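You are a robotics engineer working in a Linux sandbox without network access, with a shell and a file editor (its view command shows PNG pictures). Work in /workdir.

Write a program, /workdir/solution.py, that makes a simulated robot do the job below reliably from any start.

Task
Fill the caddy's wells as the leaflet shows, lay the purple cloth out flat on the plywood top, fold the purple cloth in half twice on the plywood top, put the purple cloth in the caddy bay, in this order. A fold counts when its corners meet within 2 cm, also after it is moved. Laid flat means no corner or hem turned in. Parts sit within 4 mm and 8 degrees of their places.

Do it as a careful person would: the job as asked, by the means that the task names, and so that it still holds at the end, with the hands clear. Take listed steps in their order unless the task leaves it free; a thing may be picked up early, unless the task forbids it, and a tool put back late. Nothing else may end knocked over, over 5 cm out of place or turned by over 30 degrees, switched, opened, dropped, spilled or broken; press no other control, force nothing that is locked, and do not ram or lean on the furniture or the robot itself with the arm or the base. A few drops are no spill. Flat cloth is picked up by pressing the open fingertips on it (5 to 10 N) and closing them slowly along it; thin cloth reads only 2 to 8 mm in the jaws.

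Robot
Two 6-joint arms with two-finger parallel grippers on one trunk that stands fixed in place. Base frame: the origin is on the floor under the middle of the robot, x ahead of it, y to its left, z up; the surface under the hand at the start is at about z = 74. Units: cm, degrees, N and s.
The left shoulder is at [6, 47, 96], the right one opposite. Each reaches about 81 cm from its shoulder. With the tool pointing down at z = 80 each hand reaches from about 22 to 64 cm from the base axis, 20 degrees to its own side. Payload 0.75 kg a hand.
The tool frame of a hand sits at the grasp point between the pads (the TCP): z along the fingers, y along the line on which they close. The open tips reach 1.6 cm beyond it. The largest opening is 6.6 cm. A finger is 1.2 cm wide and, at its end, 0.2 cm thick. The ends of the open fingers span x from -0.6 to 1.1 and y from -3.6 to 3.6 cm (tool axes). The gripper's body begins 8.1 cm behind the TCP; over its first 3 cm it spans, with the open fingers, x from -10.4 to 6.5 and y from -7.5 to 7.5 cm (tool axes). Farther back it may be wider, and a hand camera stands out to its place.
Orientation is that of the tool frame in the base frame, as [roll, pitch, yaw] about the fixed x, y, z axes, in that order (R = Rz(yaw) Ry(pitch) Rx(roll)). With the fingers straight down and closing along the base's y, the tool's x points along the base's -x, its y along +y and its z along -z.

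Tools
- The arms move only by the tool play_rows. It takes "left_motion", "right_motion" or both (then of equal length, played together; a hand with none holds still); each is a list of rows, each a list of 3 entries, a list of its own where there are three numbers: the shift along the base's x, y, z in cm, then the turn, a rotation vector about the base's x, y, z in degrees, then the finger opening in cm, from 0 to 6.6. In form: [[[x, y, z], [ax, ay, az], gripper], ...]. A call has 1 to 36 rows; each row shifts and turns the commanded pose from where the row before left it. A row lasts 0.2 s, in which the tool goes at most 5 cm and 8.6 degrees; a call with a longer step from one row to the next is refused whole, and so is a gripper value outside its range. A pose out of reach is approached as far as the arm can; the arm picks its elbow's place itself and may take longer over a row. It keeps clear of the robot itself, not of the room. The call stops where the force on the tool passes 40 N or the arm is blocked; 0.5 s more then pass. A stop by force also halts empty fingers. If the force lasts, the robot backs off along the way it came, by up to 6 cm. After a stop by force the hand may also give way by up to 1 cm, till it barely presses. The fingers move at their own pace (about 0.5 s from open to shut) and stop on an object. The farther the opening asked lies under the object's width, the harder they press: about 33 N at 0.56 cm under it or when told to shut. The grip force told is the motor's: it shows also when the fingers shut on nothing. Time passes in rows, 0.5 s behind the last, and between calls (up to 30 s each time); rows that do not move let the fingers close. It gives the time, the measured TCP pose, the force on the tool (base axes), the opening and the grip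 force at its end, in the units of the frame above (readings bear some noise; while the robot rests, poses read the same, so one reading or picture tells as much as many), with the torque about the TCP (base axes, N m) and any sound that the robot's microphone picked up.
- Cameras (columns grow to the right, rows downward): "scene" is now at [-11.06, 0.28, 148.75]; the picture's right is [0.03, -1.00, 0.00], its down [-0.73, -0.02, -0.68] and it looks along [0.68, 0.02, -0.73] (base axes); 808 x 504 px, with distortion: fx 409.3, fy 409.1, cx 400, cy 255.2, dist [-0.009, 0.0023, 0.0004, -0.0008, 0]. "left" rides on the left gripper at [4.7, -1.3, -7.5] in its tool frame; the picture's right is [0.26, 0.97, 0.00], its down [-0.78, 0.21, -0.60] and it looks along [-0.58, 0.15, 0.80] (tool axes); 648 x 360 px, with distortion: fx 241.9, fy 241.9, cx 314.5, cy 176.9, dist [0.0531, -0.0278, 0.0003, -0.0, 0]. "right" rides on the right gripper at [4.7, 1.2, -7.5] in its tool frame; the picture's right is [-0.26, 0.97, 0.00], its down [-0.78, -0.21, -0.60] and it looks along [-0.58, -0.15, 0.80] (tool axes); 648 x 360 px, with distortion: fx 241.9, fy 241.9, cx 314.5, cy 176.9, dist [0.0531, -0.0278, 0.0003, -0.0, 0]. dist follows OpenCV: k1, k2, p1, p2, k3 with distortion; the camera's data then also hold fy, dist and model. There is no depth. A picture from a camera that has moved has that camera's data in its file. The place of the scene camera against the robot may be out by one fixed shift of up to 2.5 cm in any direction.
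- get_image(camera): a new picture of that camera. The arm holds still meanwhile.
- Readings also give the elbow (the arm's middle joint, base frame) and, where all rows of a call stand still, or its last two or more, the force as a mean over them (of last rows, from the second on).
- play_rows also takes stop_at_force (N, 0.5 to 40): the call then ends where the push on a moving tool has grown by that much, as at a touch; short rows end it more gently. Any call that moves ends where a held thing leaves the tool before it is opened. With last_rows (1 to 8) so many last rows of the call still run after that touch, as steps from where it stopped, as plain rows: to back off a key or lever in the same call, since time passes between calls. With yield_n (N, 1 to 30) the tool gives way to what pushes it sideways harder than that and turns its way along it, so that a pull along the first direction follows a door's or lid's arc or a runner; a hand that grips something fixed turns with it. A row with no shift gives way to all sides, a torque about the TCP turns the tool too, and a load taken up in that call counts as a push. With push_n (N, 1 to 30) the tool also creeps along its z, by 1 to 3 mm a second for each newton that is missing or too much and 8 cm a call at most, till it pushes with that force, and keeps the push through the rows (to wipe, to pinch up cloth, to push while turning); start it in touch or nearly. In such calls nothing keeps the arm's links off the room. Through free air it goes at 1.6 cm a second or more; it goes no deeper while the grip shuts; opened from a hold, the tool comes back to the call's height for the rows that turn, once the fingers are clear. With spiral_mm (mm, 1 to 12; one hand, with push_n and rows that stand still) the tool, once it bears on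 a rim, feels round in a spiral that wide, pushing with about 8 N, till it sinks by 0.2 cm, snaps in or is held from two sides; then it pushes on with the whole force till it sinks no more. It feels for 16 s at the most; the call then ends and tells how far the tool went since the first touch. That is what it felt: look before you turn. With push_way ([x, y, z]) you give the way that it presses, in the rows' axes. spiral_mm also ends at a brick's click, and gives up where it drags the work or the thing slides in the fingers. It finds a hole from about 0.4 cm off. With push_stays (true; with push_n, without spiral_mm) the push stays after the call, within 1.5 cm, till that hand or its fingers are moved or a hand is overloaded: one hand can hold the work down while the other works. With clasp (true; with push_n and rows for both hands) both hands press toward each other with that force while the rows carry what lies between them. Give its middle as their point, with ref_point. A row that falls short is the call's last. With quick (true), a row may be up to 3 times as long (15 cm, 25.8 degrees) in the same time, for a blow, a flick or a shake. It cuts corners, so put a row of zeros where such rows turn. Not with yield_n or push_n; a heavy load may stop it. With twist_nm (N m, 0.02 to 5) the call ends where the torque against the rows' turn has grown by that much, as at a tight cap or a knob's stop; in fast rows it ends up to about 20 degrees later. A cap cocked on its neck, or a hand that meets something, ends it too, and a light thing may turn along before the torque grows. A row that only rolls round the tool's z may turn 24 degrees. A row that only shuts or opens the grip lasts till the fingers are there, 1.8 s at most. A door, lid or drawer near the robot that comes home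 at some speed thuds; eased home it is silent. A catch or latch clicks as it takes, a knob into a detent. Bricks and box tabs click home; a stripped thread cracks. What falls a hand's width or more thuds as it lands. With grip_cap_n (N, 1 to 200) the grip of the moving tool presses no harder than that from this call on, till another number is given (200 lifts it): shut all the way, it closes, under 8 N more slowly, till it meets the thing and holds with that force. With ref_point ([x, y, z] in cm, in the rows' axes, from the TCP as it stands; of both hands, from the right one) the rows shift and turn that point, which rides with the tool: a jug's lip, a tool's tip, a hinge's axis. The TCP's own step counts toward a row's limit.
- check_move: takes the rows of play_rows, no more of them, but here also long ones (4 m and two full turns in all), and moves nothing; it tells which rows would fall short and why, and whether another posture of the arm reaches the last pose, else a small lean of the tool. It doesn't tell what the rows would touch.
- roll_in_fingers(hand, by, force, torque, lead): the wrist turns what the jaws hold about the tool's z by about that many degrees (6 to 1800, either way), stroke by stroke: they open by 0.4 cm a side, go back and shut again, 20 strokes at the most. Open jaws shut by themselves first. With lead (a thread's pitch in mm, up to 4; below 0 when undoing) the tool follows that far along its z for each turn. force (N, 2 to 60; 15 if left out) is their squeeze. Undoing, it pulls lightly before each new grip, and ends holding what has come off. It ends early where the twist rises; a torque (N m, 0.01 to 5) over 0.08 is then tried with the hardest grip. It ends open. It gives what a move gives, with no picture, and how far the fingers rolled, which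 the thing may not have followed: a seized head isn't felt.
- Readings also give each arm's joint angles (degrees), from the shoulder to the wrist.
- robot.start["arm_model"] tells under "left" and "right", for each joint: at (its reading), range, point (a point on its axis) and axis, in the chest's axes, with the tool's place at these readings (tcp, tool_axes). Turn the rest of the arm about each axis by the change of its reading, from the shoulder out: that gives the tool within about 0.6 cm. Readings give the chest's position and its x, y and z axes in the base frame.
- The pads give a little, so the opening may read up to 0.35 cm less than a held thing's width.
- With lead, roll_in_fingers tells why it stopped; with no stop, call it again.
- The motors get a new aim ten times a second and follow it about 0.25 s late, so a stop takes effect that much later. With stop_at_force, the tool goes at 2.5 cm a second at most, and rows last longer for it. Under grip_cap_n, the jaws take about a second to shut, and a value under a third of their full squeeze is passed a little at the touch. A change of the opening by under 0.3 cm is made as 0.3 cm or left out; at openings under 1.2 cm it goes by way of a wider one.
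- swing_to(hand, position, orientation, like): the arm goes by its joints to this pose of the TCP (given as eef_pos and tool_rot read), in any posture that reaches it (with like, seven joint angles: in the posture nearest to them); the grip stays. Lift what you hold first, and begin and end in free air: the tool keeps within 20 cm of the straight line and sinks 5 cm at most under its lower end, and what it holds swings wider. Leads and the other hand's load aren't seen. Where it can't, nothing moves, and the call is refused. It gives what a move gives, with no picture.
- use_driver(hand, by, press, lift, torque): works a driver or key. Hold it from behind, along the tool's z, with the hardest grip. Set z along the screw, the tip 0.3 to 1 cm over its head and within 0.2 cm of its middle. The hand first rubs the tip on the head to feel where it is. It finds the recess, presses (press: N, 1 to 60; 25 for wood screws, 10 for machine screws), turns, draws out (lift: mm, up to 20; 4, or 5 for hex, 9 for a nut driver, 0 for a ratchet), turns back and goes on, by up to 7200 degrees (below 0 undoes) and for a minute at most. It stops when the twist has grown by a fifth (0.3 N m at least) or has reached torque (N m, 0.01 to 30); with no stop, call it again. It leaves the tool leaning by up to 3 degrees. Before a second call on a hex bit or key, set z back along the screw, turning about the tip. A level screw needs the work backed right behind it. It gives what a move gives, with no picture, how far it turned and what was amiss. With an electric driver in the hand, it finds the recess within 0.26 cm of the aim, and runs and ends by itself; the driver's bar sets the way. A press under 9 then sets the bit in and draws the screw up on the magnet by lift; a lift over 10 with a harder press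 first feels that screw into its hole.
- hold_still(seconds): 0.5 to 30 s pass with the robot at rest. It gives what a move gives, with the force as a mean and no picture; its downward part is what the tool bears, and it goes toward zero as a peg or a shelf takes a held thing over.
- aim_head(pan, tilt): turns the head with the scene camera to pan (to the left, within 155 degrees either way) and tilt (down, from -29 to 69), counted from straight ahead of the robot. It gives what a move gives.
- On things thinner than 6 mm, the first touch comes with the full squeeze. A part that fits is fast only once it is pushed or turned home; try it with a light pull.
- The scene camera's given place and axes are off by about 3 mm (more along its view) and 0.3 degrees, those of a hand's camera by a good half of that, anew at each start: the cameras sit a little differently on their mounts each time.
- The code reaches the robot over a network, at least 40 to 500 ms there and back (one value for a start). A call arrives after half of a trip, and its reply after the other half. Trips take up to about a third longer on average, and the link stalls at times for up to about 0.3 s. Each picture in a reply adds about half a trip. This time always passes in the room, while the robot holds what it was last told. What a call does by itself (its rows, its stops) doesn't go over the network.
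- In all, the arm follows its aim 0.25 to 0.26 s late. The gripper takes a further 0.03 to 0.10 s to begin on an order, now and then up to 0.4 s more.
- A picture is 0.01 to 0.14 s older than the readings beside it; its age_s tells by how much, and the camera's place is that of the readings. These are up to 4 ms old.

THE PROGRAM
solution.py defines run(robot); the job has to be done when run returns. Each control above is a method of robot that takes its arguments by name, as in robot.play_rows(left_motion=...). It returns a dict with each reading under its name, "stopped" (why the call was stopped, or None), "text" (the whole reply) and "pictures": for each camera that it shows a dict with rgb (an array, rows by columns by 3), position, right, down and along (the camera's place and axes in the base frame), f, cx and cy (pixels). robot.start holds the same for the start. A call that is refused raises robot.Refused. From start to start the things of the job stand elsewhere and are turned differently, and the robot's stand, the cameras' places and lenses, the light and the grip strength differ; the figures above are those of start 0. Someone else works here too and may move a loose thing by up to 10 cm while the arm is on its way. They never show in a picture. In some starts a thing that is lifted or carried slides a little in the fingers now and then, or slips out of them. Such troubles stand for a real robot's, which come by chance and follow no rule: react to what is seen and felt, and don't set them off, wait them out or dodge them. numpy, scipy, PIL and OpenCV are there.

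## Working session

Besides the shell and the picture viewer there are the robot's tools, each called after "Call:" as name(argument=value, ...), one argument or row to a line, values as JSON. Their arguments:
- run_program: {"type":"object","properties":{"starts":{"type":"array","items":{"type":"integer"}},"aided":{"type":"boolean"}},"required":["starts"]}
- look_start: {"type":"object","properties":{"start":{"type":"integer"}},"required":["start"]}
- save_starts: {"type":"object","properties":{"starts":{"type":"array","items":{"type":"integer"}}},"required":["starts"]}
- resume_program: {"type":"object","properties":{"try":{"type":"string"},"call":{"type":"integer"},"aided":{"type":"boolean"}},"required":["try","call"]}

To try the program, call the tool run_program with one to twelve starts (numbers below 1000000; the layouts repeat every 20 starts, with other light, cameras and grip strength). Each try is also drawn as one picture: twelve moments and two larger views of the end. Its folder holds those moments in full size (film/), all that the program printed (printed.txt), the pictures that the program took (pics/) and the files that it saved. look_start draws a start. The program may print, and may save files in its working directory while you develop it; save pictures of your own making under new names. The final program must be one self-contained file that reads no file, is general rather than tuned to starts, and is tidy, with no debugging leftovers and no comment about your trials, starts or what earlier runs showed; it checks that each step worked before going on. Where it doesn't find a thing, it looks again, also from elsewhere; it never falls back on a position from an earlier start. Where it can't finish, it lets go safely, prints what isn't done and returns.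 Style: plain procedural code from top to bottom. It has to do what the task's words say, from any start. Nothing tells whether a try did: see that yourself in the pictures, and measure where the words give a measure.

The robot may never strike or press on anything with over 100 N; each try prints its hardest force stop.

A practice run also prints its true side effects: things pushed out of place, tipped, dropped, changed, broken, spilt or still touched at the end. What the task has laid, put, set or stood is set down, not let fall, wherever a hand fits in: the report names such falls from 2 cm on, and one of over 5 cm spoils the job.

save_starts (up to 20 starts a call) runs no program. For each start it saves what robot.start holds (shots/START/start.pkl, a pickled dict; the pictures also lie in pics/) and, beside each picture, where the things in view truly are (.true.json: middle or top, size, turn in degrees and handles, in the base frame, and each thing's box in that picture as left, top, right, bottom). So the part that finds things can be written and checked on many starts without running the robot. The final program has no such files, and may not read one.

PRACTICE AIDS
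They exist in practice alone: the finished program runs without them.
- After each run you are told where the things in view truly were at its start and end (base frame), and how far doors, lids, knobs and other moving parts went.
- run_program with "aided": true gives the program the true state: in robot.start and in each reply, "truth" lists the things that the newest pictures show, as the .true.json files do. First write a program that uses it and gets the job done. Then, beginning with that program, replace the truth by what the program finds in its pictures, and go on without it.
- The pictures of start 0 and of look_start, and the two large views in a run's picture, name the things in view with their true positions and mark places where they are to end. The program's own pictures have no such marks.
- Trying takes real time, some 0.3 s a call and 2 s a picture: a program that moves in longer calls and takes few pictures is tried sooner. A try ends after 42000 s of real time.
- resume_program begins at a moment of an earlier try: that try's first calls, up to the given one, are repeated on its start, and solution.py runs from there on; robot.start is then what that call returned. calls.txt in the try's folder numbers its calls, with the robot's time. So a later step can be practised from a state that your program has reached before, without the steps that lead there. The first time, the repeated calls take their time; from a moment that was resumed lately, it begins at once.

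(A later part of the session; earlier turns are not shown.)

```bash
cd /workdir && ls && wc -l src/*.py && cat mk.sh && cat exp_k8.py
```

```text
__pycache__
capt.py
cv.py
dev0.py
devlib.py
exp_c1.py
exp_c2.py
exp_c3.py
exp_c4.py
exp_c5.py
exp_cal.py
exp_common.py
exp_common2.py
exp_common3.py
exp_common4.py
exp_common5.py
exp_d1.py
exp_f1.py
exp_f2.py
exp_f3.py
exp_f4.py
exp_f5.py
exp_f6.py
exp_f7.py
exp_f8.py
exp_fine.py
exp_g1.py
exp_g2.py
exp_i1.py
exp_k1.py
exp_k2.py
exp_k3.py
exp_k4.py
exp_k5.py
exp_k6.py
exp_k7.py
exp_k8.py
exp_k9.py
exp_m1.py
exp_p1.py
exp_q0.py
exp_q1.py
exp_q2.py
exp_q3.py
exp_r1.py
exp_scoop.py
exp_u1.py
exp_u2.py
exp_u3.py
exp_u4.py
exp_v1.py
exp_v2.py
exp_v3.py
exp_v4.py
exp_v5.py
exp_w0.py
exp_w1.py
exp_x1.py
fake.py
fake2.py
fake3.py
fake4.py
fake5.py
final.py
fv.py
jobat.py
jobs.py
kv.py
lib0.py
mk.sh
mkfinal.py
mkres.py
mont.py
pics
pm.py
pp.py
pv.py
replay.py
runlib.py
runs
rv.py
sc.py
shots
sm.py
solution.py
src
start0
t1.py
t10.py
t100.py
t101.py
t102.py
t103.py
t104.py
t105.py
t106.py
t107.py
t108.py
t109.py
t11.py
t110.py
t111.py
t112.py
t12.py
t13.py
t14.py
t15.py
t16.py
t17.py
t18.py
t19.py
t2.py
t20.py
t21.py
t22.py
t23.py
t24.py
t25.py
t26.py
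t27.py
t28.py
t29.py
t3.py
t30.py
t31.py
t32.py
t33.py
t34.py
t35.py
t36.py
t37.py
t38.py
t39.py
t4.py
t40.py
t41.py
t42.py
t43.py
t44.py
t45.py
t46.py
t47.py
t48.py
t49.py
t5.py
t50.py
t51.py
t52.py
t53.py
t54.py
t55.py
t56.py
t57.py
t58.py
t6.py
t60.py
t61.py
t62.py
t63.py
t64.py
t7.py
t70.py
t71.py
t72.py
t73.py
t74.py
t75.py
t76.py
t8.py
t80.py
t81.py
t82.py
t83.py
t84.py
t85.py
t86.py
t87.py
t88.py
t89.py
t9.py
t90.py
t91.py
t92.py
t93.py
t94.py
t95.py
t96.py
t97.py
t98.py
t99.py
tcal.py
tmp
tv.py
txt.py
   190 src/base.py
   159 src/caddy.py
    76 src/calib.py
   139 src/camera.py
   148 src/clothsee.py
    47 src/colours.py
   153 src/dev.py
   377 src/fill.py
   441 src/flatten.py
    89 src/fold.py
   140 src/grasp.py
   127 src/items.py
    73 src/main.py
   283 src/motion.py
   243 src/packet.py
   216 src/partsee.py
   151 src/room.py
   160 src/touch.py
  3212 total
#!/bin/sh
# mk.sh exp.py : dev build
cd /workdir
cat $(for m in $(cat src/ORDER); do echo src/$m.py; done) src/dev.py "$@" > solution.py && python3 -m py_compile solution.py && wc -l solution.py


DEV_LIMIT = 1700


def _variant(job):
    note('LAYOUT', _layout(job))
    return dict(skip=False)
```

```bash
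cd /workdir && cat src/flatten.py
```

```text
# ------------------------------------------------- laying the cloth out flat

# Drawn along the top, the cloth rolls off the flaps that lie under its trailing side by this share of the way.
UNROLLING = 0.38
HOLD_INSET, ROOM_SIZE = 2.5, (100, 130)
ROOM_CORNER = np.array([0.0, -30.0])
CORNER_REACH, BLUNTEST, CURL_OPENING, FARTHEST_PUSH = 20.9, 0.75, 3.0, 61.5
# A corner that curls under hooks in when it lands first in a fold, as the near ones do: the harm at each corner's place.
CURL_HARM, SHARP_CORNER, RIPPLED_HEM = (0.6, 1, 1, 0), 104, 28.85


def as_complex(points):
    return np.asarray(points, float) @ [1, 1j]


def room_maps(job, keep_in_view=True):
    """Over a grid of the top: by how much each place is out of bounds for the cloth, and for the fingers that draw it."""
    points = lattice(range(ROOM_SIZE[0]), range(ROOM_SIZE[1]), [0]) + at_height(ROOM_CORNER, job["table"])
    hidden = 0 if keep_in_view else job["top"][:, 0].min() + 2.5 - near_edge(job)
    edge, leaflet = inside_top(job, points + [hidden, 0, 0]), leaflet_distance(job, points)
    caddy = caddy_local(job, points)[:, 1] - CADDY_HALF[1]
    reach = np.linalg.norm((points - SHOULDER["left"])[:, :2], axis=1)
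    parts = box_distance(caddy_local(job, points)[:, :2], (BAY_END, -CADDY_HALF[1]), CADDY_HALF)
    for_cloth = np.max([0.5 - edge, 1.5 - caddy, 2.5 - leaflet], 0)
    for_fingers = np.max([4.5 - edge, 4 - caddy, 7 - parts, 7 - leaflet, reach - 65, 25 - reach, NEAREST_X - points[:, 0]], 0)
    return [np.maximum(excess, 0).reshape(ROOM_SIZE) for excess in (for_cloth, for_fingers)]


def excess_at(room, places):
    x, y = places.real - ROOM_CORNER[0] + 0.5, places.imag - ROOM_CORNER[1] + 0.5
    return room[np.clip(x.astype(int), 0, ROOM_SIZE[0] - 1), np.clip(y.astype(int), 0, ROOM_SIZE[1] - 1)]


def holds_on(outline):
    """Places near the cloth's rim for a finger, and for every fifth degree sixteen of them that would push little cloth ahead."""
    places = outline - HOLD_INSET * normals_of(outline, 8)
    places = np.vstack([places[::3]] + [tip["xy"] + direction(tip["inward"]) * HOLD_INSET / math.sin(math.radians(max(tip["angle"], 50) / 2))
                                        for tip in tips_of(outline) for _ in range(3)])
    places = places[depths_in(outline, places) > HOLD_INSET - 0.5]
    ways = np.array([direction(way) for way in range(0, 360, 5)])
    ahead = depths_in(outline[::4], (places[:, None] + 7.5 * ways).reshape(-1, 2)).reshape(-1, len(ways))
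    pushed = ndimage.maximum_filter1d(ahead, 17, mode="wrap")
    table = []
    for way, excess in zip(ways, pushed.T):
        fit = np.flatnonzero(excess <= max(0, excess.min()))
        fit = fit[np.argsort(places[fit] @ turned(way, 90))]
        table.append(fit[np.linspace(0, len(fit) - 1, 16).round().astype(int)])
    return places, np.array(table)


def forget_corners(job):
    """The cloth's corners are counted anticlockwise from the one that points to job["facing"]; nothing is known of them yet."""
    job.update(facing=0.0, passed=np.zeros(4, bool), creases=np.zeros(4))


def cloth_model(job, outline, was_flat, within=1.2):
    """The cloth as the planner sees it: rim points with their normals and what they lack, and holds, all from its middle.

    The robot's platform hides the near strip of the top; a cloth that was flat is taken to be so there."""
    seen = (outline[:, 0] > PLATFORM[1][0] + 6) | (inside_top(job, outline) > 1.2)
    squares = squares_for(outline, seen)
    job["facing"] += wrap(squares[0][1] + 45 - job["facing"], 90)
    lacks = np.array([ndimage.uniform_filter1d(lacks_of(outline, *square), 3, mode="wrap") for square in squares])
    lack = np.where(lacks.max(0) > np.where(seen, within, 12 if was_flat else 2), lacks.max(0), 0)
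    if not lack.any():
        corners = box_corners(*squares[0], (CLOTH_SIDE, CLOTH_SIDE))
        outline = np.linspace(corners, np.roll(corners, -1, 0), 120, endpoint=False, axis=1).reshape(-1, 2)
        lack, lacks = np.zeros(len(outline)), np.zeros((1, len(outline)))
    middle = middle_of(outline)
    rank = 10 * lack + np.linalg.norm(outline - middle, axis=1)
    picks = [group[np.argmax(rank[group])] for group in np.array_split(np.arange(len(outline)), 30)]
    places, table = holds_on(outline)
    rim, normal, holds = as_complex(outline[picks] - middle), as_complex(normals_of(outline)[picks]), as_complex(places - middle)
    under = (rim - holds[:, None]) / normal
    over_flap = np.abs(under - np.clip(under.real, 0, lacks[0, picks])) < 1.8
    pinned = (over_flap & (lacks[0, picks] > 2)) @ ((normal[:, None] / normal).real > 0.7)
    return {"middle": as_complex(middle), "square": squares[0], "lacks": lack, "rim": rim, "normal": normal, "lack": lack[picks],
            "holds": holds, "table": table, "beside": np.argmin(np.abs(under), 1), "unrolling": UNROLLING * np.where(pinned, 0.3, 1),
            "spread": 11.5 * (area_of(outline) / CLOTH_SIDE ** 2) ** 0.25}


def tried_slides(cloth, rooms, goal, period, plans):
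    """The cost of each plan of three slides (heading against the cloth, choice of hold, length), and each slide's ends and spin."""
    count = len(plans)
    middle, spin = np.full(count, cloth["middle"]), np.ones(count, complex)
    opened, cost, ends = np.zeros((count, len(cloth["rim"]))), np.zeros(count), []
    wanted = np.where(cloth["lack"] > 0, 1.2 * cloth["lack"] + 1.2, 0)
    for weight, (way, choice, length) in zip((1, 1, 2), plans.transpose(1, 2, 0)):
        index = cloth["table"][np.round(way / 5).astype(int) % 72, np.clip(choice * 16, 0, 15).astype(int)]
        length = np.where(length > 2, length, 0)
        rim = cloth["rim"] + cloth["normal"] * np.minimum(opened, cloth["lack"])
        hold = cloth["holds"][index] + (rim - cloth["rim"])[np.arange(count), cloth["beside"][index]]
        pull, start = spin * np.exp(1j * np.radians(way)), middle + spin * hold
        off, first, travel = np.angle(spin * hold / pull), spin, 0
        for share in (1 / 3, 2 / 3, 1):
            before, facing = middle[:, None] + spin[:, None] * rim, spin[:, None] * cloth["normal"]
            swung = 2 * np.arctan(np.tan(off / 2) * np.exp(-share * length * np.abs(hold) / (np.abs(hold) ** 2 + cloth["spread"] ** 2)))
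            finger, spin = start + pull * length * share, first * np.exp(1j * (swung - off))
            middle = finger - spin * hold
            after = middle[:, None] + spin[:, None] * rim
            travel = travel - ((after - before) * facing.conj()).real
            outside = excess_at(rooms[0], after).max(1)
            cost += 0.15 * outside + 0.15 * outside ** 2 + 10 * (length > 0) * excess_at(rooms[1], finger)
        opened += cloth["unrolling"][index] * np.maximum(travel - 3, 0)
        left = np.sqrt(np.maximum(wanted - opened, 0)).sum(1)
        astray = (np.abs(middle + spin * (as_complex(cloth["square"][0]) - cloth["middle"]) - as_complex(goal[0]))
                  + 0.3 * np.abs(wrap(cloth["square"][1] + np.degrees(np.angle(spin)) - goal[1], period)))
        stretched = np.maximum(np.abs(finger - as_complex(SHOULDER["left"][:2])) - FARTHEST_PUSH, 0)
        cost += (length > 0) * (0.5 + 0.02 * length + 10 * excess_at(rooms[1], start) + 10 * stretched)
        cost += weight * (left + 0.02 * astray) if wanted.any() else astray * (0.1 if weight == 1 else 1.0)
        ends.append(np.c_[start, finger, spin])
    return cost + 1000 * (plans[:, 0, 2] <= 2), ends


def slide_toward(job, cloth, goal, period=90):
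    """Make the first slide of the best plan, which is bred from random ones. Gives how far it should have turned the cloth."""
    rooms, chance = room_maps(job, cloth["lacks"].any()), np.random.default_rng(int(10 * job["time"]))
    plans = chance.random((15000, 3, 3)) * [360, 1, 40] - [0, 0, 4]
    plans[::2, 2, 2] = plans[::4, 1, 2] = 0
    for width in (1.0, 1.0, 0.7, 0.7, 0.5, 0.3, 0.2, 0.1):
        parents = plans[np.argsort(tried_slides(cloth, rooms, goal, period, plans)[0])[:int(30 + 400 * width)]]
        plans = parents[chance.integers(len(parents), size=5000)]
        plans += chance.normal(size=plans.shape) * [20, 0.25, 5] * width * (chance.random((5000, 3, 1)) < 0.7)
        fresh = chance.random((5000, 3)) < 0.15 * width
        plans[fresh] = chance.random((fresh.sum(), 3)) * [360, 1, 40] - [0, 0, 4]
        plans = np.vstack([parents, plans])
    cost, ends = tried_slides(cloth, rooms, goal, period, plans)
    job["plan"] = [e[np.argmin(cost)] for e in ends]  # DEV
    note("plan", cost.min(), [e.round(0).tolist() for e in job["plan"]])
    start, end, spin = ends[0][np.argmin(cost)]
    slide(job, np.array([start.real, start.imag]), np.array([end.real, end.imag]))
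    job["facing"] += np.angle(spin, deg=True)
    job["passed"] &= job["creases"] == 0
    return np.angle(spin, deg=True)


def closer_tip(job, tip):
    """The tip of the cloth as the left hand's camera sees it; None if there is none near its place."""
    rot = pinch_rot(job, "left", tip["xy"], tip["inward"], range(0, 360, 30))[1]
    outline, seen, _ = close_outline(job, "left", tip["xy"], 21, rot)
    tips = [(np.linalg.norm(near["xy"] - tip["xy"]) + abs(wrap(near["inward"] - tip["inward"])) / 20 + near["angle"] / 50, near)
            for near in (tips_of(outline, 3, 150) if seen.any() else []) if seen[near["index"]]]
    cost, near = min(tips, key=lambda choice: choice[0], default=(np.inf, None))
    note("closer", cost, near and near["xy"] - tip["xy"])
    return near if cost < 12 else None


def pinch_tip(job, tip):
    """Pinch the cloth just inside a tip, wider and farther in each time. Gives the hand's orientation if it holds, else None."""
    inward = direction(tip["inward"])
    cost, rot = pinch_rot(job, "left", tip["xy"] + 3 * inward, tip["inward"], range(0, 360, 15))
    for opening in (4.6, 5.6, FULL_OPEN) if cost < 90 else ():
        pose = tip_pose(job, tip["xy"] + inward * (opening / 2 + 0.6), 0, rot)
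        move(job, "left", [raised(pose, 4), raised(pose, 0.2)], opening, step=3)
        if gather(job, ["left"], 6):
            return rot
        move(job, "left", [raised(pose, 3)])
    move(job, "left", [raised(aimed_pose(job, "left"), 6)], FULL_OPEN)
    return None


def hang_and_lay(job, tip):
    """Lift the cloth by a tip till it hangs free, and draw it out on the top with its flaps underneath. Gives where the tip was left."""
    tip = closer_tip(job, tip)
    rot = None if tip is None else pinch_tip(job, tip)
    if rot is None:
        return None
    azimuth = wrap(180 + heading(-rot[:, 0]) - tip["inward"])
    way = direction(0 if abs(azimuth) <= 90 else 180)
    laying = tool_rot(wrap(azimuth, 180))
    middle = np.array([np.clip(job["top"][:, 0].min() + 24, 47, 53), job["top"][:, 1].max() - 15])
    path = [reaching_pose(job, "left", fingertips(job, "left")[:2], 16, rot)]
    path += [reaching_pose(job, "left", middle + way * far, height, laying) for far, height in ((-23.5, 39), (-4.5, 21), (14.5, 3), (17.5, 1))]
    note("lay", way, middle, [round(joint_margin(joints_at(job, "left", *p))) for p in path])
    held = carry(job, {"left": path}, step=4.2)
    let_go(job, ["left"], way, 3.5)
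    return middle + 17.5 * way if held else None


def best_tip(job, outline, last, aside):
    """The tip to lift the cloth by: sharp, within reach, and far from where it was last held or else from its middle.

    With aside, it is the one farthest from the cloth's longest chord instead."""
    anchor = middle_of(outline) - 3 if last is None else last
    room, tips = room_maps(job)[1], tips_of(outline, bluntest=175)
    first = outline[np.argmax(np.linalg.norm(outline - middle_of(outline), axis=1))]
    across = turned(unit(outline[np.argmax(np.linalg.norm(outline - first, axis=1))] - first), 90)
    return max(tips, key=lambda tip: (2 * abs((tip["xy"] - first) @ across) if aside else np.linalg.norm(tip["xy"] - anchor))
               - tip["angle"] / 20 - 3 * excess_at(room, as_complex([tip["xy"] + 3 * direction(tip["inward"])]))[0])


def tuck_of(outline, cloth, aim):
    """Of the stretches of the rim that are turned in, the one that faces most nearly toward aim: its heading, middle and width."""
    normals, ways, lacks = as_complex(normals_of(outline)), np.arange(0, 360, 3), cloth["lacks"]
    shares = np.exp(-(wrap(np.angle(normals, deg=True) - ways[:, None]) / 15) ** 2) * lacks ** 2
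    weights = shares.sum(1)
    peaks = np.flatnonzero((weights == ndimage.maximum_filter1d(weights, 15, mode="wrap")) & (weights > 0.4 * weights.max()))
    share = shares[peaks[np.argmin(np.abs(wrap(ways[peaks] - aim)))]]
    facing, middle = np.angle(share @ normals, deg=True), middle_of(outline)
    far = np.average(outline - middle, 0, share) @ direction(facing)
    return facing, middle + far * direction(facing), lacks[share > 0.2 * share.max()].max()


def corner_of(_, cloth, aim):
    """Of the corners of the cloth's square, the one that points most nearly toward aim: its heading, place and no width."""
    middle, yaw = cloth["square"]
    facing = aim + wrap(yaw + 45 - aim, 90)
    return facing, middle + CORNER_REACH * direction(facing), 0.0


def bring_round(job, outline, part_of, aim, goal, facing):
    """Slide the cloth till the part of its rim that now faces toward aim lies near the goal with that facing.

    Gives that part's heading, place and width, and the outline; or None."""
    for _ in range(10):
        cloth = cloth_model(job, outline, False, 0.8)
        if part_of is tuck_of and not cloth["lack"].any():
            break
        aim, place, width = part_of(outline, cloth, aim)
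        note("tuck", aim, place, width, "goal", goal)
        if abs(wrap(aim - facing)) < 22 and np.linalg.norm(place - goal) < 6.5:
            return aim, place, width, outline
        aim += slide_toward(job, dict(cloth, lack=0 * cloth["lack"], square=(place, aim)), (goal, facing), 360)
        outline = look_at_cloth(job)
        if outline is None:
            break
        _see(job, area_of(outline) / 900, 0, -1)  # DEV
    return None


def bring_to_edge(job, outline, part_of, aim):
    x = max(near_edge(job) + 23, 45)
    return bring_round(job, outline, part_of, aim, np.array([x, left_edge(job, x) - 5]), 90)


def open_over_edge(job, outline, aim):
    """Push a tucked stretch of the rim over the top's left edge, let it drop open there, and draw the cloth back.

    A wide flap is left alone, for its weight would pull the cloth off the top."""
    brought = bring_to_edge(job, outline, tuck_of, aim)
    if brought is not None and brought[2] < 9.5 and area_of(brought[3]) > 0.8 * CLOTH_SIDE ** 2:
        aim, place, width, outline = brought
        start = place - direction(aim) * (np.clip(width, 2, 7) + 6.1)
        end = np.array([place[0], left_edge(job, place[0]) - 2.3])
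        shove(job, start, aim - 90, wrap(90 - aim), end, np.clip(width - 1, 4, 6))
        job["facing"] += 90 - aim
        opposite = end - [0, np.max((start - outline) @ direction(aim)) - 4]
        slide(job, opposite, opposite - [0, 20])


def corner_view(job, corner, azimuths):
    """The handiest pose from which the left hand's camera sees a corner aslant, looking along one of these azimuths; or None."""
    views = []
    for azimuth in azimuths:
        for distance, tilt in ((23, 22), (29, 22), (35, 22), (29, 32)):
            pose = viewing_pose(job, "left", at_height(corner, job["table"]), distance, tool_rot(azimuth, tilt))
            q = joints_at(job, "left", *pose)
            if joint_margin(q) > 2 and q[2] < 143 and clearance(job, pose[0] + hand_points(FULL_OPEN) @ pose[1].T).min() > 2.5:
                views.append((distance + 0.3 * tilt + 0.05 * np.abs(q - job["left"]["q"]).max(), pose))
    return min(views, key=lambda view: view[0], default=(0, None))[1]


def meeting_of_hems(points, corner, inward):
    """Where the two hems meet, of which these points show the straight parts, and the direction into the cloth there; or None."""
    for width in (2.5, 0.8):
        starts, ways = [], []
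        for along in (inward - 45, inward + 45):
            local = turned(points - corner, -along)
            local = local[(np.abs(local[:, 1]) < width) & (local[:, 0] > 4.3) & (local[:, 0] < 13)]
            if len(local) < 10:
                return None
            middle = local.mean(0)
            slope = (local[:, 0] - middle[0]) @ local[:, 1] / (np.sum((local[:, 0] - middle[0]) ** 2) + 10)
            starts.append(corner + turned(middle, along))
            ways.append(turned(unit([1, slope]), along))
        corner = starts[0] + ways[0] * np.linalg.solve(np.c_[ways[0], -ways[1]], starts[1] - starts[0])[0]
        inward = heading(ways[0] + ways[1])
    return corner, inward


def look_at_corner(job, corner, inward, turns):
    """Look at a corner, turned by one of these angles from its inward direction.

    Gives where its hems meet, the direction inward, how far the tip falls short of there, and the picture; or None."""
    pose = corner_view(job, corner + 2 * direction(inward), inward + np.array(turns))
    if pose is None:
        return None
    cross_to(job, "left", pose, FULL_OPEN, rest=2)
    resync(job, ["left"])
    outline, seen, cam = outline_in_hand(job, "left")
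    met = meeting_of_hems(outline[seen], corner, inward)
    if met is None:
        return None
    gaps = np.linalg.norm(outline - met[0], axis=1)
    note("corner", met[0], met[1], "short", gaps.min(), "view", wrap(heading(-pose[1][:, 0]) - inward), seen[np.argmin(gaps)]); _corner_truth(job, met[0])
    return (*met, gaps.min(), cam) if seen[np.argmin(gaps)] else None


def faulty_corner(job, middle, dressings):
    """Look at the corners that haven't passed, from outside or from the side, where a raised tip falls short like one that is turned in.

    Gives the number of the first such corner, or None."""
    facings = job["facing"] + 90 * np.arange(4)
    for index in np.argsort(np.abs(wrap(facings - 90))):
        corner = middle + CORNER_REACH * direction(facings[index])
        if not job["passed"][index] and min(corner[0] - near_edge(job), inside_top(job, corner)) > -2:
            sight = look_at_corner(job, corner, facings[index] + 180, range(-90, 91, 15))
            if sight and sight[2] > BLUNTEST + 0.1 * dressings:
                return index
            job["passed"][index] = bool(sight)
    return None


def curl_down(job, x, edge):
    """Draw the corner that hangs over the top's edge back with one fingertip, while the other bends it down along the top's side."""
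    rot = rot_x(-18) @ tool_rot(0)
    poses = [(np.array([x, edge + out, job["table"] + high]) - rot @ (TIP + [0, CURL_OPENING / 2, 0]), rot)
             for out, high in ((-2.5, 6), (-2, 1), (1, 0.3), (1, -0.7))]
    cross_to(job, "left", poses[0], CURL_OPENING, rest=2)
    resync(job, ["left"])
    move(job, "left", poses[1:2], step=2)
    arrive(job, {"left": poses[2]}, 0.25, 2, step=1)
    move(job, "left", poses[3:], step=0.5)
    stroke(job, ["left"], 6, CURL_OPENING, [0, -1.0, 0])
    _curling(job, edge)  # DEV
    stroke(job, ["left"], 6, FULL_OPEN, rot[:, 1] * (CURL_OPENING - FULL_OPEN) / 2 - [0, 0.7, 0])
    _curling(job, edge)  # DEV
    pose = aimed_pose(job, "left")
    move(job, "left", [(pose[0] + [0, 1, 2], rot), raised(pose, 8)], rest=2)
    resync(job, ["left"])


def dress_corner(job, outline, index):
    """Open out a corner by bending it down at the top's left edge. One that was tucked under stays creased."""
    brought = bring_to_edge(job, outline, corner_of, job["facing"] + 90 * index)
    sight = brought and look_at_corner(job, brought[1], brought[0] + 180, (180, 165, 195))
    if sight:
        corner, inward, short, cam = sight
        edge = edge_in_hand(job, cam, corner[0], 3)
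        shove(job, corner + 9.3 * direction(inward), wrap(inward + 90), wrap(-90 - inward), np.array([corner[0], edge - 2.3]), 2.3)
        curl_down(job, corner[0], edge)
        job["facing"] = 90.0 - 90 * index
        job["creases"][index] = max(job["creases"][index], min(4 + 16 * short, 30))
        outline = look_at_cloth(job)
    if sight and outline is not None:
        opposite = outline[np.argmin(outline[:, 1])]
        start = opposite + 4 * unit(middle_of(outline) - opposite)
        slide(job, start, start - [0, 12])


def only_corners_lack(outline, cloth):
    corners = box_corners(*cloth["square"], (CLOTH_SIDE, CLOTH_SIDE))
    lacking = outline[cloth["lacks"] > 0] if cloth["lacks"].any() else corners
    return cloth["lacks"].max() < 3.5 and np.linalg.norm(lacking[:, None] - corners, axis=2).min(1).max() < 8


def hem_survey(job, middle, yaw):
    """How round the corners look from inside, anticlockwise from the far left one, and the length of the shorter side hem."""
    roundness, lengths = [], []
    for side in (1, -1):
        outline, seen, _ = close_outline(job, "left", middle + direction(yaw + 90) * side * 14.5, 28, tool_rot(yaw + 90 * side))
        points = turned(outline[seen] - middle, -yaw)
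        lengths += [np.ptp([edge_along(points, 0, end * (HALF - 0.3), side * 12, 16) for end in (-1, 1)])]
        tips = [tip for tip in (tips_of(outline, 1.5, 150) if seen.any() else []) if seen[tip["index"]]]
        for end in (side, -side):
            corner = middle + turned([end * HALF, side * HALF], yaw)
            roundness += [min((tip["angle"] for tip in tips if np.linalg.norm(tip["xy"] - corner) < 3.5), default=0)]
    note("SURVEY", np.array(roundness), np.array(lengths)); _gaps(job, "survey")
    return np.maximum(np.array(roundness) - SHARP_CORNER, 0), np.nan_to_num(lengths, nan=CLOTH_SIDE).min()


def ready_to_fold(job, outline, square, goal, dressings):
    """Whether the flat cloth will fold well as it lies. If not, turn its creased corners to the far side, or draw out its ripples."""
    middle, yaw = square
    roundness, length = hem_survey(job, middle, yaw)
    first = round((job["facing"] - yaw - 45) / 90)
    job["passed"] &= np.roll(roundness, -first) < 8
    job["creases"] = np.maximum(job["creases"], np.roll(roundness, -first))
    harms = [np.roll(job["creases"], first + quarters) @ CURL_HARM for quarters in range(4)]
    note("CREASES", np.roll(job["creases"], first), np.array(harms))
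    if harms[0] > min(harms) + 5:
        bring_round(job, outline, corner_of, yaw - 45 - 90 * np.argmin(harms), goal[0] + CORNER_REACH * direction(-45), -45)
    elif length < RIPPLED_HEM:
        start = middle + direction(yaw) * (HALF - HOLD_INSET)
        slide(job, start, start + direction(yaw) * 5)
    else:
        return faulty_corner(job, middle, dressings) is None
    return False


def lay_flat(job, goal):
    """Open the cloth out and bring it to where it can be folded. Gives its middle and yaw there, or None."""
    least, idle, lays, last, lack, cures, dressings, leeway, surveys = np.inf, 0, 0, None, np.inf, 0, 0, 9, 0
    forget_corners(job)
    for _ in range(70):
        if job["time"] > DEV_LIMIT: return None  # DEV
        outline = look_at_cloth(job)
        if outline is None:
            return None
        share = area_of(outline) / CLOTH_SIDE ** 2
        span = 2 * cv2.minEnclosingCircle(outline.astype(np.float32))[1]
        _see(job, share, span, idle)  # DEV
        stuck = idle >= (2 if share < 0.55 else 3 if share < 0.76 else 7)
        if stuck or share < 0.28 or (0 <= lays < 3 and share < 0.55 and span < 37):
            last = hang_and_lay(job, best_tip(job, outline, last, stuck and share < 0.6))
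            least, idle, lays, lack, cures = np.inf, 0, max(lays, 0) + 1, np.inf, 0
            forget_corners(job)
            continue
        cloth = cloth_model(job, outline, lack == 0, 1.6 if lack == 0 else min(1.1 + 0.12 * cures, 1.35))
        if lack == 0 and cloth["lack"].any():
            job["passed"][:] = False
        if dressings < 6 and only_corners_lack(outline, cloth):
            faulty = faulty_corner(job, cloth["square"][0], dressings)
            note("FAULT", faulty, job["facing"], job["passed"] * 1, job["creases"]); _numbered(job)
            if faulty is not None:
                dress_corner(job, outline, faulty)
                least, idle, lack, dressings = np.inf, 0, np.inf, dressings + 1
                continue
            if job["passed"].all():
                cloth = cloth_model(job, outline, True, 1.8)
        lack = np.sqrt(cloth["lack"]).sum()
        note("lack", lack, cloth["lack"].max(), cloth["square"])
        if lack == 0:
            note("place", cloth["square"][0] - goal[0], cloth["square"][1], place_cost(job, *cloth["square"]), goal[2], leeway)
            if place_cost(job, *cloth["square"]) < goal[2] + leeway:
                if surveys == 3 or ready_to_fold(job, outline, cloth["square"], goal, dressings):
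                    return cloth["square"]
                surveys += 1
                continue
            leeway = min(leeway + 2, 25)
        idle = 0 if lack < (0.88 if share > 0.6 else 0.94) * least or lack == 0 else idle + 1
        least, lays, last = min(least, lack), -1, None
        if idle >= (1 if cures else 2) and share > 0.76 and cloth["lack"].max() < (10.5 if share > 0.82 else 6.5):
            open_over_edge(job, outline, -90 if cures else 90)
            cures += 1
        else:
            slide_toward(job, cloth, goal)
        job["passed"] &= lack == 0
    return None
```

```bash
cd /workdir && cat src/fold.py src/packet.py
```

```text
# --------------------------------------------------------- folding the cloth

# A cloth pinched on its line of symmetry hangs folded in half, and stays so when it is drawn out along the top.
SIDES = {"left": 1, "right": -1}
# The way of the fingertips in such a lay: how far short of its end, and how high.
LAYING = ((23.5, 16.6), (22.5, 14.3), (13, 11.6), (8, 7.6), (3.2, 3.5), (1.2, 1.9), (0, 0.9))
# A narrow pinch raises a single sharp ridge. A pressing hand tips forward, so the pinch is set a little beyond the middle.
PINCH_OPENING, PINCH_LEAD = 4.1, 0.15


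def hem_pinches(job, middle, yaw):
    """For each hand the cost and the orientation of a pinch at the middle of the hem on its side."""
    return {hand: pinch_rot(job, hand, middle + direction(yaw + 90) * side * (HALF - 1.5), yaw + 90, (0, -8, 8, -16))
            for hand, side in SIDES.items()}


def place_cost(job, middle, yaw):
    corners = np.c_[box_corners(middle, yaw, (CLOTH_SIDE, CLOTH_SIDE)), [job["table"]] * 4]
    hem = np.linspace(corners[2], corners[3], 12)
    return (sum(cost for cost, _ in hem_pinches(job, middle, yaw).values()) + 0.3 * abs(yaw)
            + 3 * max(0, near_edge(job) - corners[:, 0].min()) ** 2 + 0.5 * max(0, job["top"][:, 0].min() + 1 - corners[:, 0].min())
            + 20 * max(0, 1 - caddy_distance(job, hem).min()))


def folding_place(job):
    """The middle and yaw at which the flat cloth is best reached by both hands, with a little room for error, and its cost."""
    first = np.array([near_edge(job) - 1, caddy_point(job["caddy"], 0, CADDY_HALF[1], 0)[1]]) + HALF
    costs = {(x, y): place_cost(job, first + (x, y), 0) for x in range(-1, 11) for y in range(1, 8)}
    spots = [(np.mean([costs[x + dx, y + dy] for dx in (-1, 0, 1) for dy in (-1, 0, 1)]), x, y) for x in range(10) for y in range(2, 7)]
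    _, x, y = min(spots)
    return first + (x, y), 0.0, costs[x, y]


def hem_middle(job, hand, middle, yaw, rot):
    """The place for this hand's pinch, between the near and the far hem as its own camera sees them; None if it doesn't."""
    side = SIDES[hand]
    outline, seen, _ = close_outline(job, hand, middle + direction(yaw + 90) * (1.5 + side * 11.5), 28, rot)
    points = turned(outline[seen] - middle, -yaw)
    near, far = (edge_along(points, 0, end * (HALF - 0.3), side * 12, 16) for end in (-1, 1))
    hems = np.array([edge_along(points, 1, side * HALF, end * 6, 6) for end in (-1, 1)])
    note("hem", hand, near, far, hems, "width", far - near)
    if not (np.isfinite(far - near) and np.isfinite(hems).any()):
        return None
    return middle + turned([(near + far) / 2 + PINCH_LEAD, np.nanmean(hems) - side * (1.2 + 1.2 * abs(rot[2, 0]))], yaw)


def pinch_hems(job, middle, yaw, rots):
    """Pinch the middles of the left and the right hem. Gives the two places, or None."""
    spots = {hand: hem_middle(job, hand, middle, yaw, rots[hand]) for hand in ("right", "left")}
    if any(spot is None for spot in spots.values()):
        return None
    _spots(job, spots)  # DEV
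    empty, places = list(HANDS), {}
    for force in (10, 16):
        touch_down(job, {hand: tip_pose(job, spots[hand], 0, rots[hand]) for hand in empty}, PINCH_OPENING, 0.12)
        gather(job, empty, force)
        _flaps(job, "gathered 1", HANDS, yaw)  # DEV
        places |= {hand: (spots[hand] + fingertips(job, hand)[:2]) / 2 for hand in empty}
        lift_off(job, {hand: tip_pose(job, places[hand], 1.5, rots[hand]) for hand in empty})
        _flaps(job, "tent 1", HANDS, yaw)  # DEV
        empty = [hand for hand in HANDS if not holds_cloth(job, [hand])]
        if not empty:
            return places
    let_go(job, HANDS, np.zeros(2), FULL_OPEN)
    return None


def fold_once(job, middle, yaw):
    """Fold the flat cloth in half with both hands. Gives whether they held it to the end."""
    rots = {hand: rot for hand, (_, rot) in hem_pinches(job, middle, yaw).items()}
    park(job, "left")
    spots = pinch_hems(job, middle, yaw, rots)
    held = spots is not None
    if held:
        line = spots["left"] - spots["right"]
        centre, half = (spots["left"] + spots["right"]) / 2, np.linalg.norm(line) / 2 + 0.15
        end = np.array([max(NEAREST_X + 1.5 + abs(rots["right"][2, 0]), near_edge(job) + 1.5), centre[1] + 1])
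        stops = [(centre, heading(line), LAYING[0][1])] + [(end + [short, 0], 90, height) for short, height in LAYING]
        paths = {hand: [reaching_pose(job, hand, xy + side * half * direction(along), height, rot_z(along - heading(line)) @ rots[hand])
                        for xy, along, height in stops] for hand, side in SIDES.items()}
        held = carry(job, {hand: path[:3] for hand, path in paths.items()}, step=2.8, rest=1)
        _flaps(job, "hang 1", HANDS, 0)  # DEV
        held = held and carry(job, {hand: path[3:] for hand, path in paths.items()}, step=2.2, rest=1)
        _flaps(job, "laid 1", HANDS, 0)  # DEV
        let_go(job, HANDS, 0.8 * direction(180), 2.0)
    park(job, "right")
    return held


# -------------------------------------- the second fold, and into the bay

# All layers of a folded cloth are held only by their faces, where they stand out over the top's left edge.
HEM_OVERHANG, JAWS_OUT, FACE_LEAN, FACE_OPENING = 2.15, 0.25, 75, 6.0
# The upper half is laid so much longer than the lower, for it creeps back when the cloth is carried.
UPPER_LEAD = 0.55
# A fresh fold stands up in a loop. Fingers that press this far from the packet's middle keep clear of it.
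CLEAR_OF_LOOP = (1, -2)
# The way of the fingertips in the second fold: as shares of their reach from its line, along and up, and the tool's lean.
TURNING = ((0.8, 0.27, 50), (0.5, 0.55, 25), (0.0, 0.82, -5), (-0.5, 0.62, -35), (-0.88, 0.28, -45))
# How far right of the bay's middle the folded cloth's edge is seen when it lies in the middle.
SEEN_IN_BAY = 8.65


def folded_box(outline):
    """Middle, yaw (within 45 degrees) and the sides along x and y of the rectangle that fits the outline."""
    yaw = wrap(cv2.minAreaRect(outline.astype(np.float32))[2], 90)
    low, high = np.percentile(turned(outline, -yaw), [4, 96], axis=0)
    return turned((low + high) / 2, yaw), yaw, high - low


def fitted_box(points, box):
    """The box made to fit these points of its rim; a side that they don't show stays where it is."""
    middle, yaw, size = box

    def misses(values, scale):
        local = turned(points - middle, -yaw - values[4])
        gaps = np.c_[values[:2] - local, local - values[2:4]]
        ranked = np.sort(gaps, 1)
        return np.r_[ranked[:, 3] * (ranked[:, 2] < -1.0), 0.3 * scale * (values - np.r_[-size / 2, size / 2, 0])]

    values = np.r_[-size / 2, size / 2, 0]
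    for scale in (1.0, 0.3):
        values = least_squares(misses, values, args=(scale,), loss="cauchy", f_scale=scale).x
    return middle + turned((values[:2] + values[2:4]) / 2, yaw + values[4]), yaw + values[4], values[2:4] - values[:2]


def box_from_above(job, box, azimuth=0):
    """The box of the folded cloth as the left hand's camera sees it, or None; and the picture. Of a strip it sees the open side."""
    outline, seen, cam = close_outline(job, "left", box[0] + [5.0 if box[2][1] > 22 else -0.5, 0], 33, tool_rot(azimuth))
    if seen.sum() < 60:
        return None, cam
    if seen.mean() > 0.9:
        box = folded_box(outline)
    box = fitted_box(outline[seen], box)
    note("box", box, seen.mean())
    return box, cam


def box_on_top(job):
    """The box of the folded cloth as the head sees it, or None."""
    outline = look_at_cloth(job)
    return None if outline is None else folded_box(outline)


def measured_box(job, expected):
    """The box from above and the picture; where the cloth doesn't lie as expected, the head looks for it first."""
    box, cam = box_from_above(job, expected)
    if box is None or np.abs(box[2] - expected[2]).max() > 2 or np.linalg.norm(box[0] - expected[0]) > 4:
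        box = box_on_top(job)
        note("LOOK AGAIN", expected, box)
        if box is not None:
            box, cam = box_from_above(job, box)
    return box, cam


def edge_place(job, box):
    """The place on the top's left edge where the folded cloth is pushed over it."""
    x = max(box[0][0], 35.0, near_edge(job) + 10)
    return np.array([x, left_edge(job, x)])


def hang_over_edge(job, box, quarters, overhang):
    """Turn the folded cloth by so many quarter turns and push its left end over the top's edge. Gives its box there and the edge's y, or None."""
    length, (x, edge) = box[2][1], edge_place(job, box)
    for count in range(-quarters, 4):
        (middle, yaw, size), turns_left = box, max(-count, 0)
        swing, end = 100 * (turns_left > 0), np.array([x, edge + overhang - 7 - 6 * turns_left])
        press = np.array(CLEAR_OF_LOOP) if turns_left == 2 else turned([0, length / 2 - 7], swing)
        shove(job, middle + turned(press, yaw), yaw, swing - yaw, end)
        box, cam = measured_box(job, (end - turned(press, swing), 0.0, size))
        if box is None or abs(box[2][1] - length) > 4:
            return None
        middle, yaw, size = box
        if turns_left:
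            _gaps(job, "turned")  # DEV
            continue
        box = (middle + turned([0, (length - size[1]) / 2], yaw), yaw, np.array([size[0], length]))
        edge = edge_in_hand(job, cam, middle[0], 9.5)
        note("overhang", box[0][1] + length / 2 - edge, yaw, "seen", middle[1] + size[1] / 2 - edge); _gaps(job, "shoved")
        if abs(box[0][1] + length / 2 - edge - overhang) < 0.37 + 0.11 * count and abs(yaw) < 4 + count:
            return box, edge
    return None


def face_pose(job, xy, height, yaw, lean, slant):
    """The pose with the fingertips at this place, pointing down and to the right by lean and away from the robot by slant."""
    rot = rot_z(yaw) @ rot_x(-lean) @ tool_rot(0, slant)
    return at_height(xy, job["table"] + height) - rot @ TIP, rot


def below_rim(job, spot, gap, height, yaw, lean, slant):
    """The pose with the lower of the open fingertips this far outside the top's edge, and this high."""
    pos, rot = face_pose(job, spot + [0, gap + 0.5 * abs(math.sin(math.radians(slant)))], height, yaw, lean, slant)
    return pos - rot[:, 1] * FACE_OPENING / 2, rot


def grip_faces(job, spot, *attitude):
    """Shut the left hand on the cloth that stands out at this spot of the edge, the lower finger rising along the top's side."""
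    cross_to(job, "left", below_rim(job, spot, 4, 2.5, *attitude), FACE_OPENING)
    move(job, "left", [below_rim(job, spot, 4, -2.3, *attitude)], step=2.5)
    arrive(job, {"left": below_rim(job, spot, 1.2, -2.3, *attitude)}, 0.25, 2, step=1.5)
    low = below_rim(job, spot, JAWS_OUT, -1.9, *attitude)
    move(job, "left", [low], step=0.6, rest=1)
    _flaps(job, "open", ["left"], attitude[0], True)  # DEV
    drift = face_pose(job, spot - [0, 0.1], 0.45, *attitude)[0] - low[0]
    play(job, "left", [(drift / 5, np.zeros(3), grip) for grip in (5.0, 4.0, 3.0, 2.0, 1.0)] + still_rows(0, 2), grip_cap_n=200)
    _flaps(job, "shut", ["left"], attitude[0], True)  # DEV
    return THINNEST_HOLD < job["left"]["opening"] < 2.0


def easiest(job, choices, poses_of):
    """The choice whose poses are least awkward for the left hand; each choice begins with its own cost."""
    costs = [choice[0] + sum(max(awkwardness(job, "left", pose, 1.0) - 5, 0) for pose in poses_of(*choice[1:])) for choice in choices]
    note("easiest", min(costs), choices[int(np.argmin(costs))])
    return choices[int(np.argmin(costs))][1:]


def release_faces(job, way):
    """Open the fingers a little and draw them off the cloth along way, level at first."""
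    set_grip(job, "left", job["left"]["opening"] + 1.3)
    pose = aimed_pose(job, "left")
    move(job, "left", [(pose[0] + at_height(way * far, high), pose[1]) for far, high in ((1.5, 0.5), (3.0, 2.5), (3.0, 8))], step=1.5)


def take_by_faces(job, box, quarters, overhang, across, slants):
    """Push the folded cloth over the edge and grip it there, so far across from its middle line. Gives its box and the hand's slant, or None."""
    for turns in (quarters, 0, 0):
        placed = hang_over_edge(job, box, turns, overhang)
        if placed is None:
            return None
        box, edge = placed
        along, line = direction(box[1] + 90), box[0] + turned([across, 0], box[1])
        spot = line + along * (edge - line[1]) / along[1]
        choices = [(0.3 * abs(lean - FACE_LEAN) + 0.1 * slant, lean, slant) for lean in range(45, 81, 5) for slant in slants]
        lean, slant = easiest(job, choices, lambda lean, slant: [below_rim(job, spot, 4, -2.3, box[1], lean, slant)])
        if grip_faces(job, spot, box[1], lean, slant):
            return box, slant
        release_faces(job, along)
    return None


def resting_corner(job, middle, yaw):
    """Where the head sees the far corner of the strip's right end, in the strip's axes."""
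    outline = outline_of(scene_look(job), job["table"] + 0.2)
    points = np.zeros((0, 2)) if outline is None else turned(outline - middle, -yaw)
    return np.array([edge_along(points, 0, HALF / 2, 4 - HALF, 3), edge_along(points, 1, -HALF, 3.5, 3)])


def fold_again(job, box):
    """Turn the strip's left half over onto its right half. Gives the box where it should then lie, or None."""
    taken = take_by_faces(job, box, 0, HEM_OVERHANG, 2.0, (0, 10, 20))
    if taken is None:
        return None
    (middle, yaw, size), slant = taken
    along, tips = direction(yaw + 90), fingertips(job, "left")[:2]
    reach = (tips - middle) @ along
    line, corner = tips - reach * along, resting_corner(job, middle, yaw)
    arc = [face_pose(job, line + along * far * reach, high * reach, yaw, lean, slant) for far, high, lean in TURNING]
    carry(job, {"left": arc[:3]}, step=2.2, rest=1)
    drift = turned(np.nan_to_num(resting_corner(job, middle, yaw) - corner), yaw)
    note("DRIFT", drift); _flaps(job, "arc 2", ["left"], yaw)
    held = carry(job, {"left": [(pos + at_height(drift, 0), rot) for pos, rot in arc[3:]]}, step=2.2)
    arrive(job, {"left": face_pose(job, line + drift - along * (reach + UPPER_LEAD), 1.5, yaw, TURNING[-1][2], slant)}, 0.25, 2, step=1.5)
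    _flaps(job, "laid 2", ["left"], yaw, True)  # DEV
    release_faces(job, -along)
    return (middle + drift - along * HALF / 2, yaw, np.array([size[0], HALF])) if held else None


def bay_middle(job):
    return caddy_point(job["caddy"], (BAY_END + WALL - CADDY_HALF[0]) / 2, 0, 0)[:2]


def leaning_pose(job, xy, height, yaw, lean, slant):
    """A face pose that leans more where the arm's reach demands it."""
    poses = [face_pose(job, xy, height, yaw, more, slant) for more in range(lean, 88, 3)]
    return max(poses, key=lambda pose: min(joint_margin(joints_at(job, "left", *pose)), 1))


def bay_path(job, grip, short, slant):
    """The poses in which the hanging cloth is set down at the bay's right side and laid back; grip is where it is held, from its middle."""
    yaw, hanging = job["caddy"]["yaw"], HALF / 2 + grip[1] - 0.5
    end = bay_middle(job) + turned(grip + [0, short - 1.0], yaw)
    stops = ((12, hanging + 5.5, 12), (12, hanging + 1.2, 12), (7, hanging - 1.5, 20), (3.5, hanging - 4.5, 28), (1, 4.5 + 0.3 * short, 36), (0, 2.0 + 0.5 * short, 42))
    if job["v"]["flat"]: stops = stops[:3] + ((3.5, hanging - 4.5, 31), (1, 5.0 + 0.3 * short, 44), (0, 3.0 + 0.3 * short, 54))  # DEV
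    return [leaning_pose(job, end - direction(yaw + 90) * far, high, yaw, lean, slant) for far, high, lean in stops]


def put_in_bay(job, box, quarters):
    """Take the folded cloth by its open end, so many quarter turns from the left, and lay it in the bay. Gives whether the hand held it."""
    overhang, across = HEM_OVERHANG, -1.8
    spot, grip = edge_place(job, box) + [across, 0], np.array([across, box[2][1] / 2 - overhang])
    choices = [(0.1 * abs(slant) + 3 * short + 0.1 * math.degrees(math.asin(-bay_path(job, grip, short, slant)[1][1][1, 2])), short, slant)
               for short in (0, 1, 2, 3) for slant in range(-20, 41, 10)]
    short, slant = easiest(job, choices, lambda *choice: bay_path(job, grip, *choice) + [below_rim(job, spot, 4, -2.3, 0, 50, choice[1])])
    taken = take_by_faces(job, box, quarters, overhang, across, [slant])
    if taken is None:
        return False
    (middle, yaw, _), _ = taken
    along, spot = direction(yaw + 90), fingertips(job, "left")[:2]
    note("grip", grip, turned(spot - middle, -yaw), short, slant)
    track_caddy(job, scene_look(job))
    path = [face_pose(job, spot - along * far, high, yaw, lean, slant) for far, high, lean in ((1.75, 5, 45), (6, 11.5, 22), (12, 18, 12))]
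    laying = bay_path(job, turned(spot - middle, -yaw), short, slant)
    halfway = leaning_pose(job, np.mean([path[-1][0], laying[0][0]], 0)[:2], 18, yaw, 12, slant)
    held = carry(job, {"left": path + [halfway, laying[0]]}, step=3, rest=2)
    _flaps(job, "hung 3", ["left"], 0, True)  # DEV
    held = held and carry(job, {"left": laying[1:3]}, step=1.4, rest=1)
    _flaps(job, "landed 3", ["left"], 0, True)  # DEV
    held = held and carry(job, {"left": laying[3:]}, step=1.6, rest=2)
    _flaps(job, "laid 3", ["left"], 0, True)  # DEV
    release_faces(job, 0.6 * along)
    return held


def settle_in_bay(job, size):
    """Draw the folded cloth off the bay's left wall if it lies on that. Gives whether it then lies in the bay."""
    for tries_left in (2, 1, 0):
        box, _ = box_from_above(job, (bay_middle(job), job["caddy"]["yaw"], size), -90)
        if box is None:
            return False
        right = box[0] - turned([0, box[2][1] / 2], box[1])
        offset = turned(right - bay_middle(job), -job["caddy"]["yaw"]) + [0, SEEN_IN_BAY]
        note("in bay", offset, box); _gaps(job, "bay")
        if not (tries_left and 1.2 < offset[1] < 8):
            break
        park(job, "left")
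        way = direction(job["caddy"]["yaw"] - 90)
        slide(job, right - 2.5 * way, right + (offset[1] - 2.5) * way, "right", 1.3)
        park(job, "right")
    return np.abs(offset).max() < 2.3 and box[2].max() < 18.5
```

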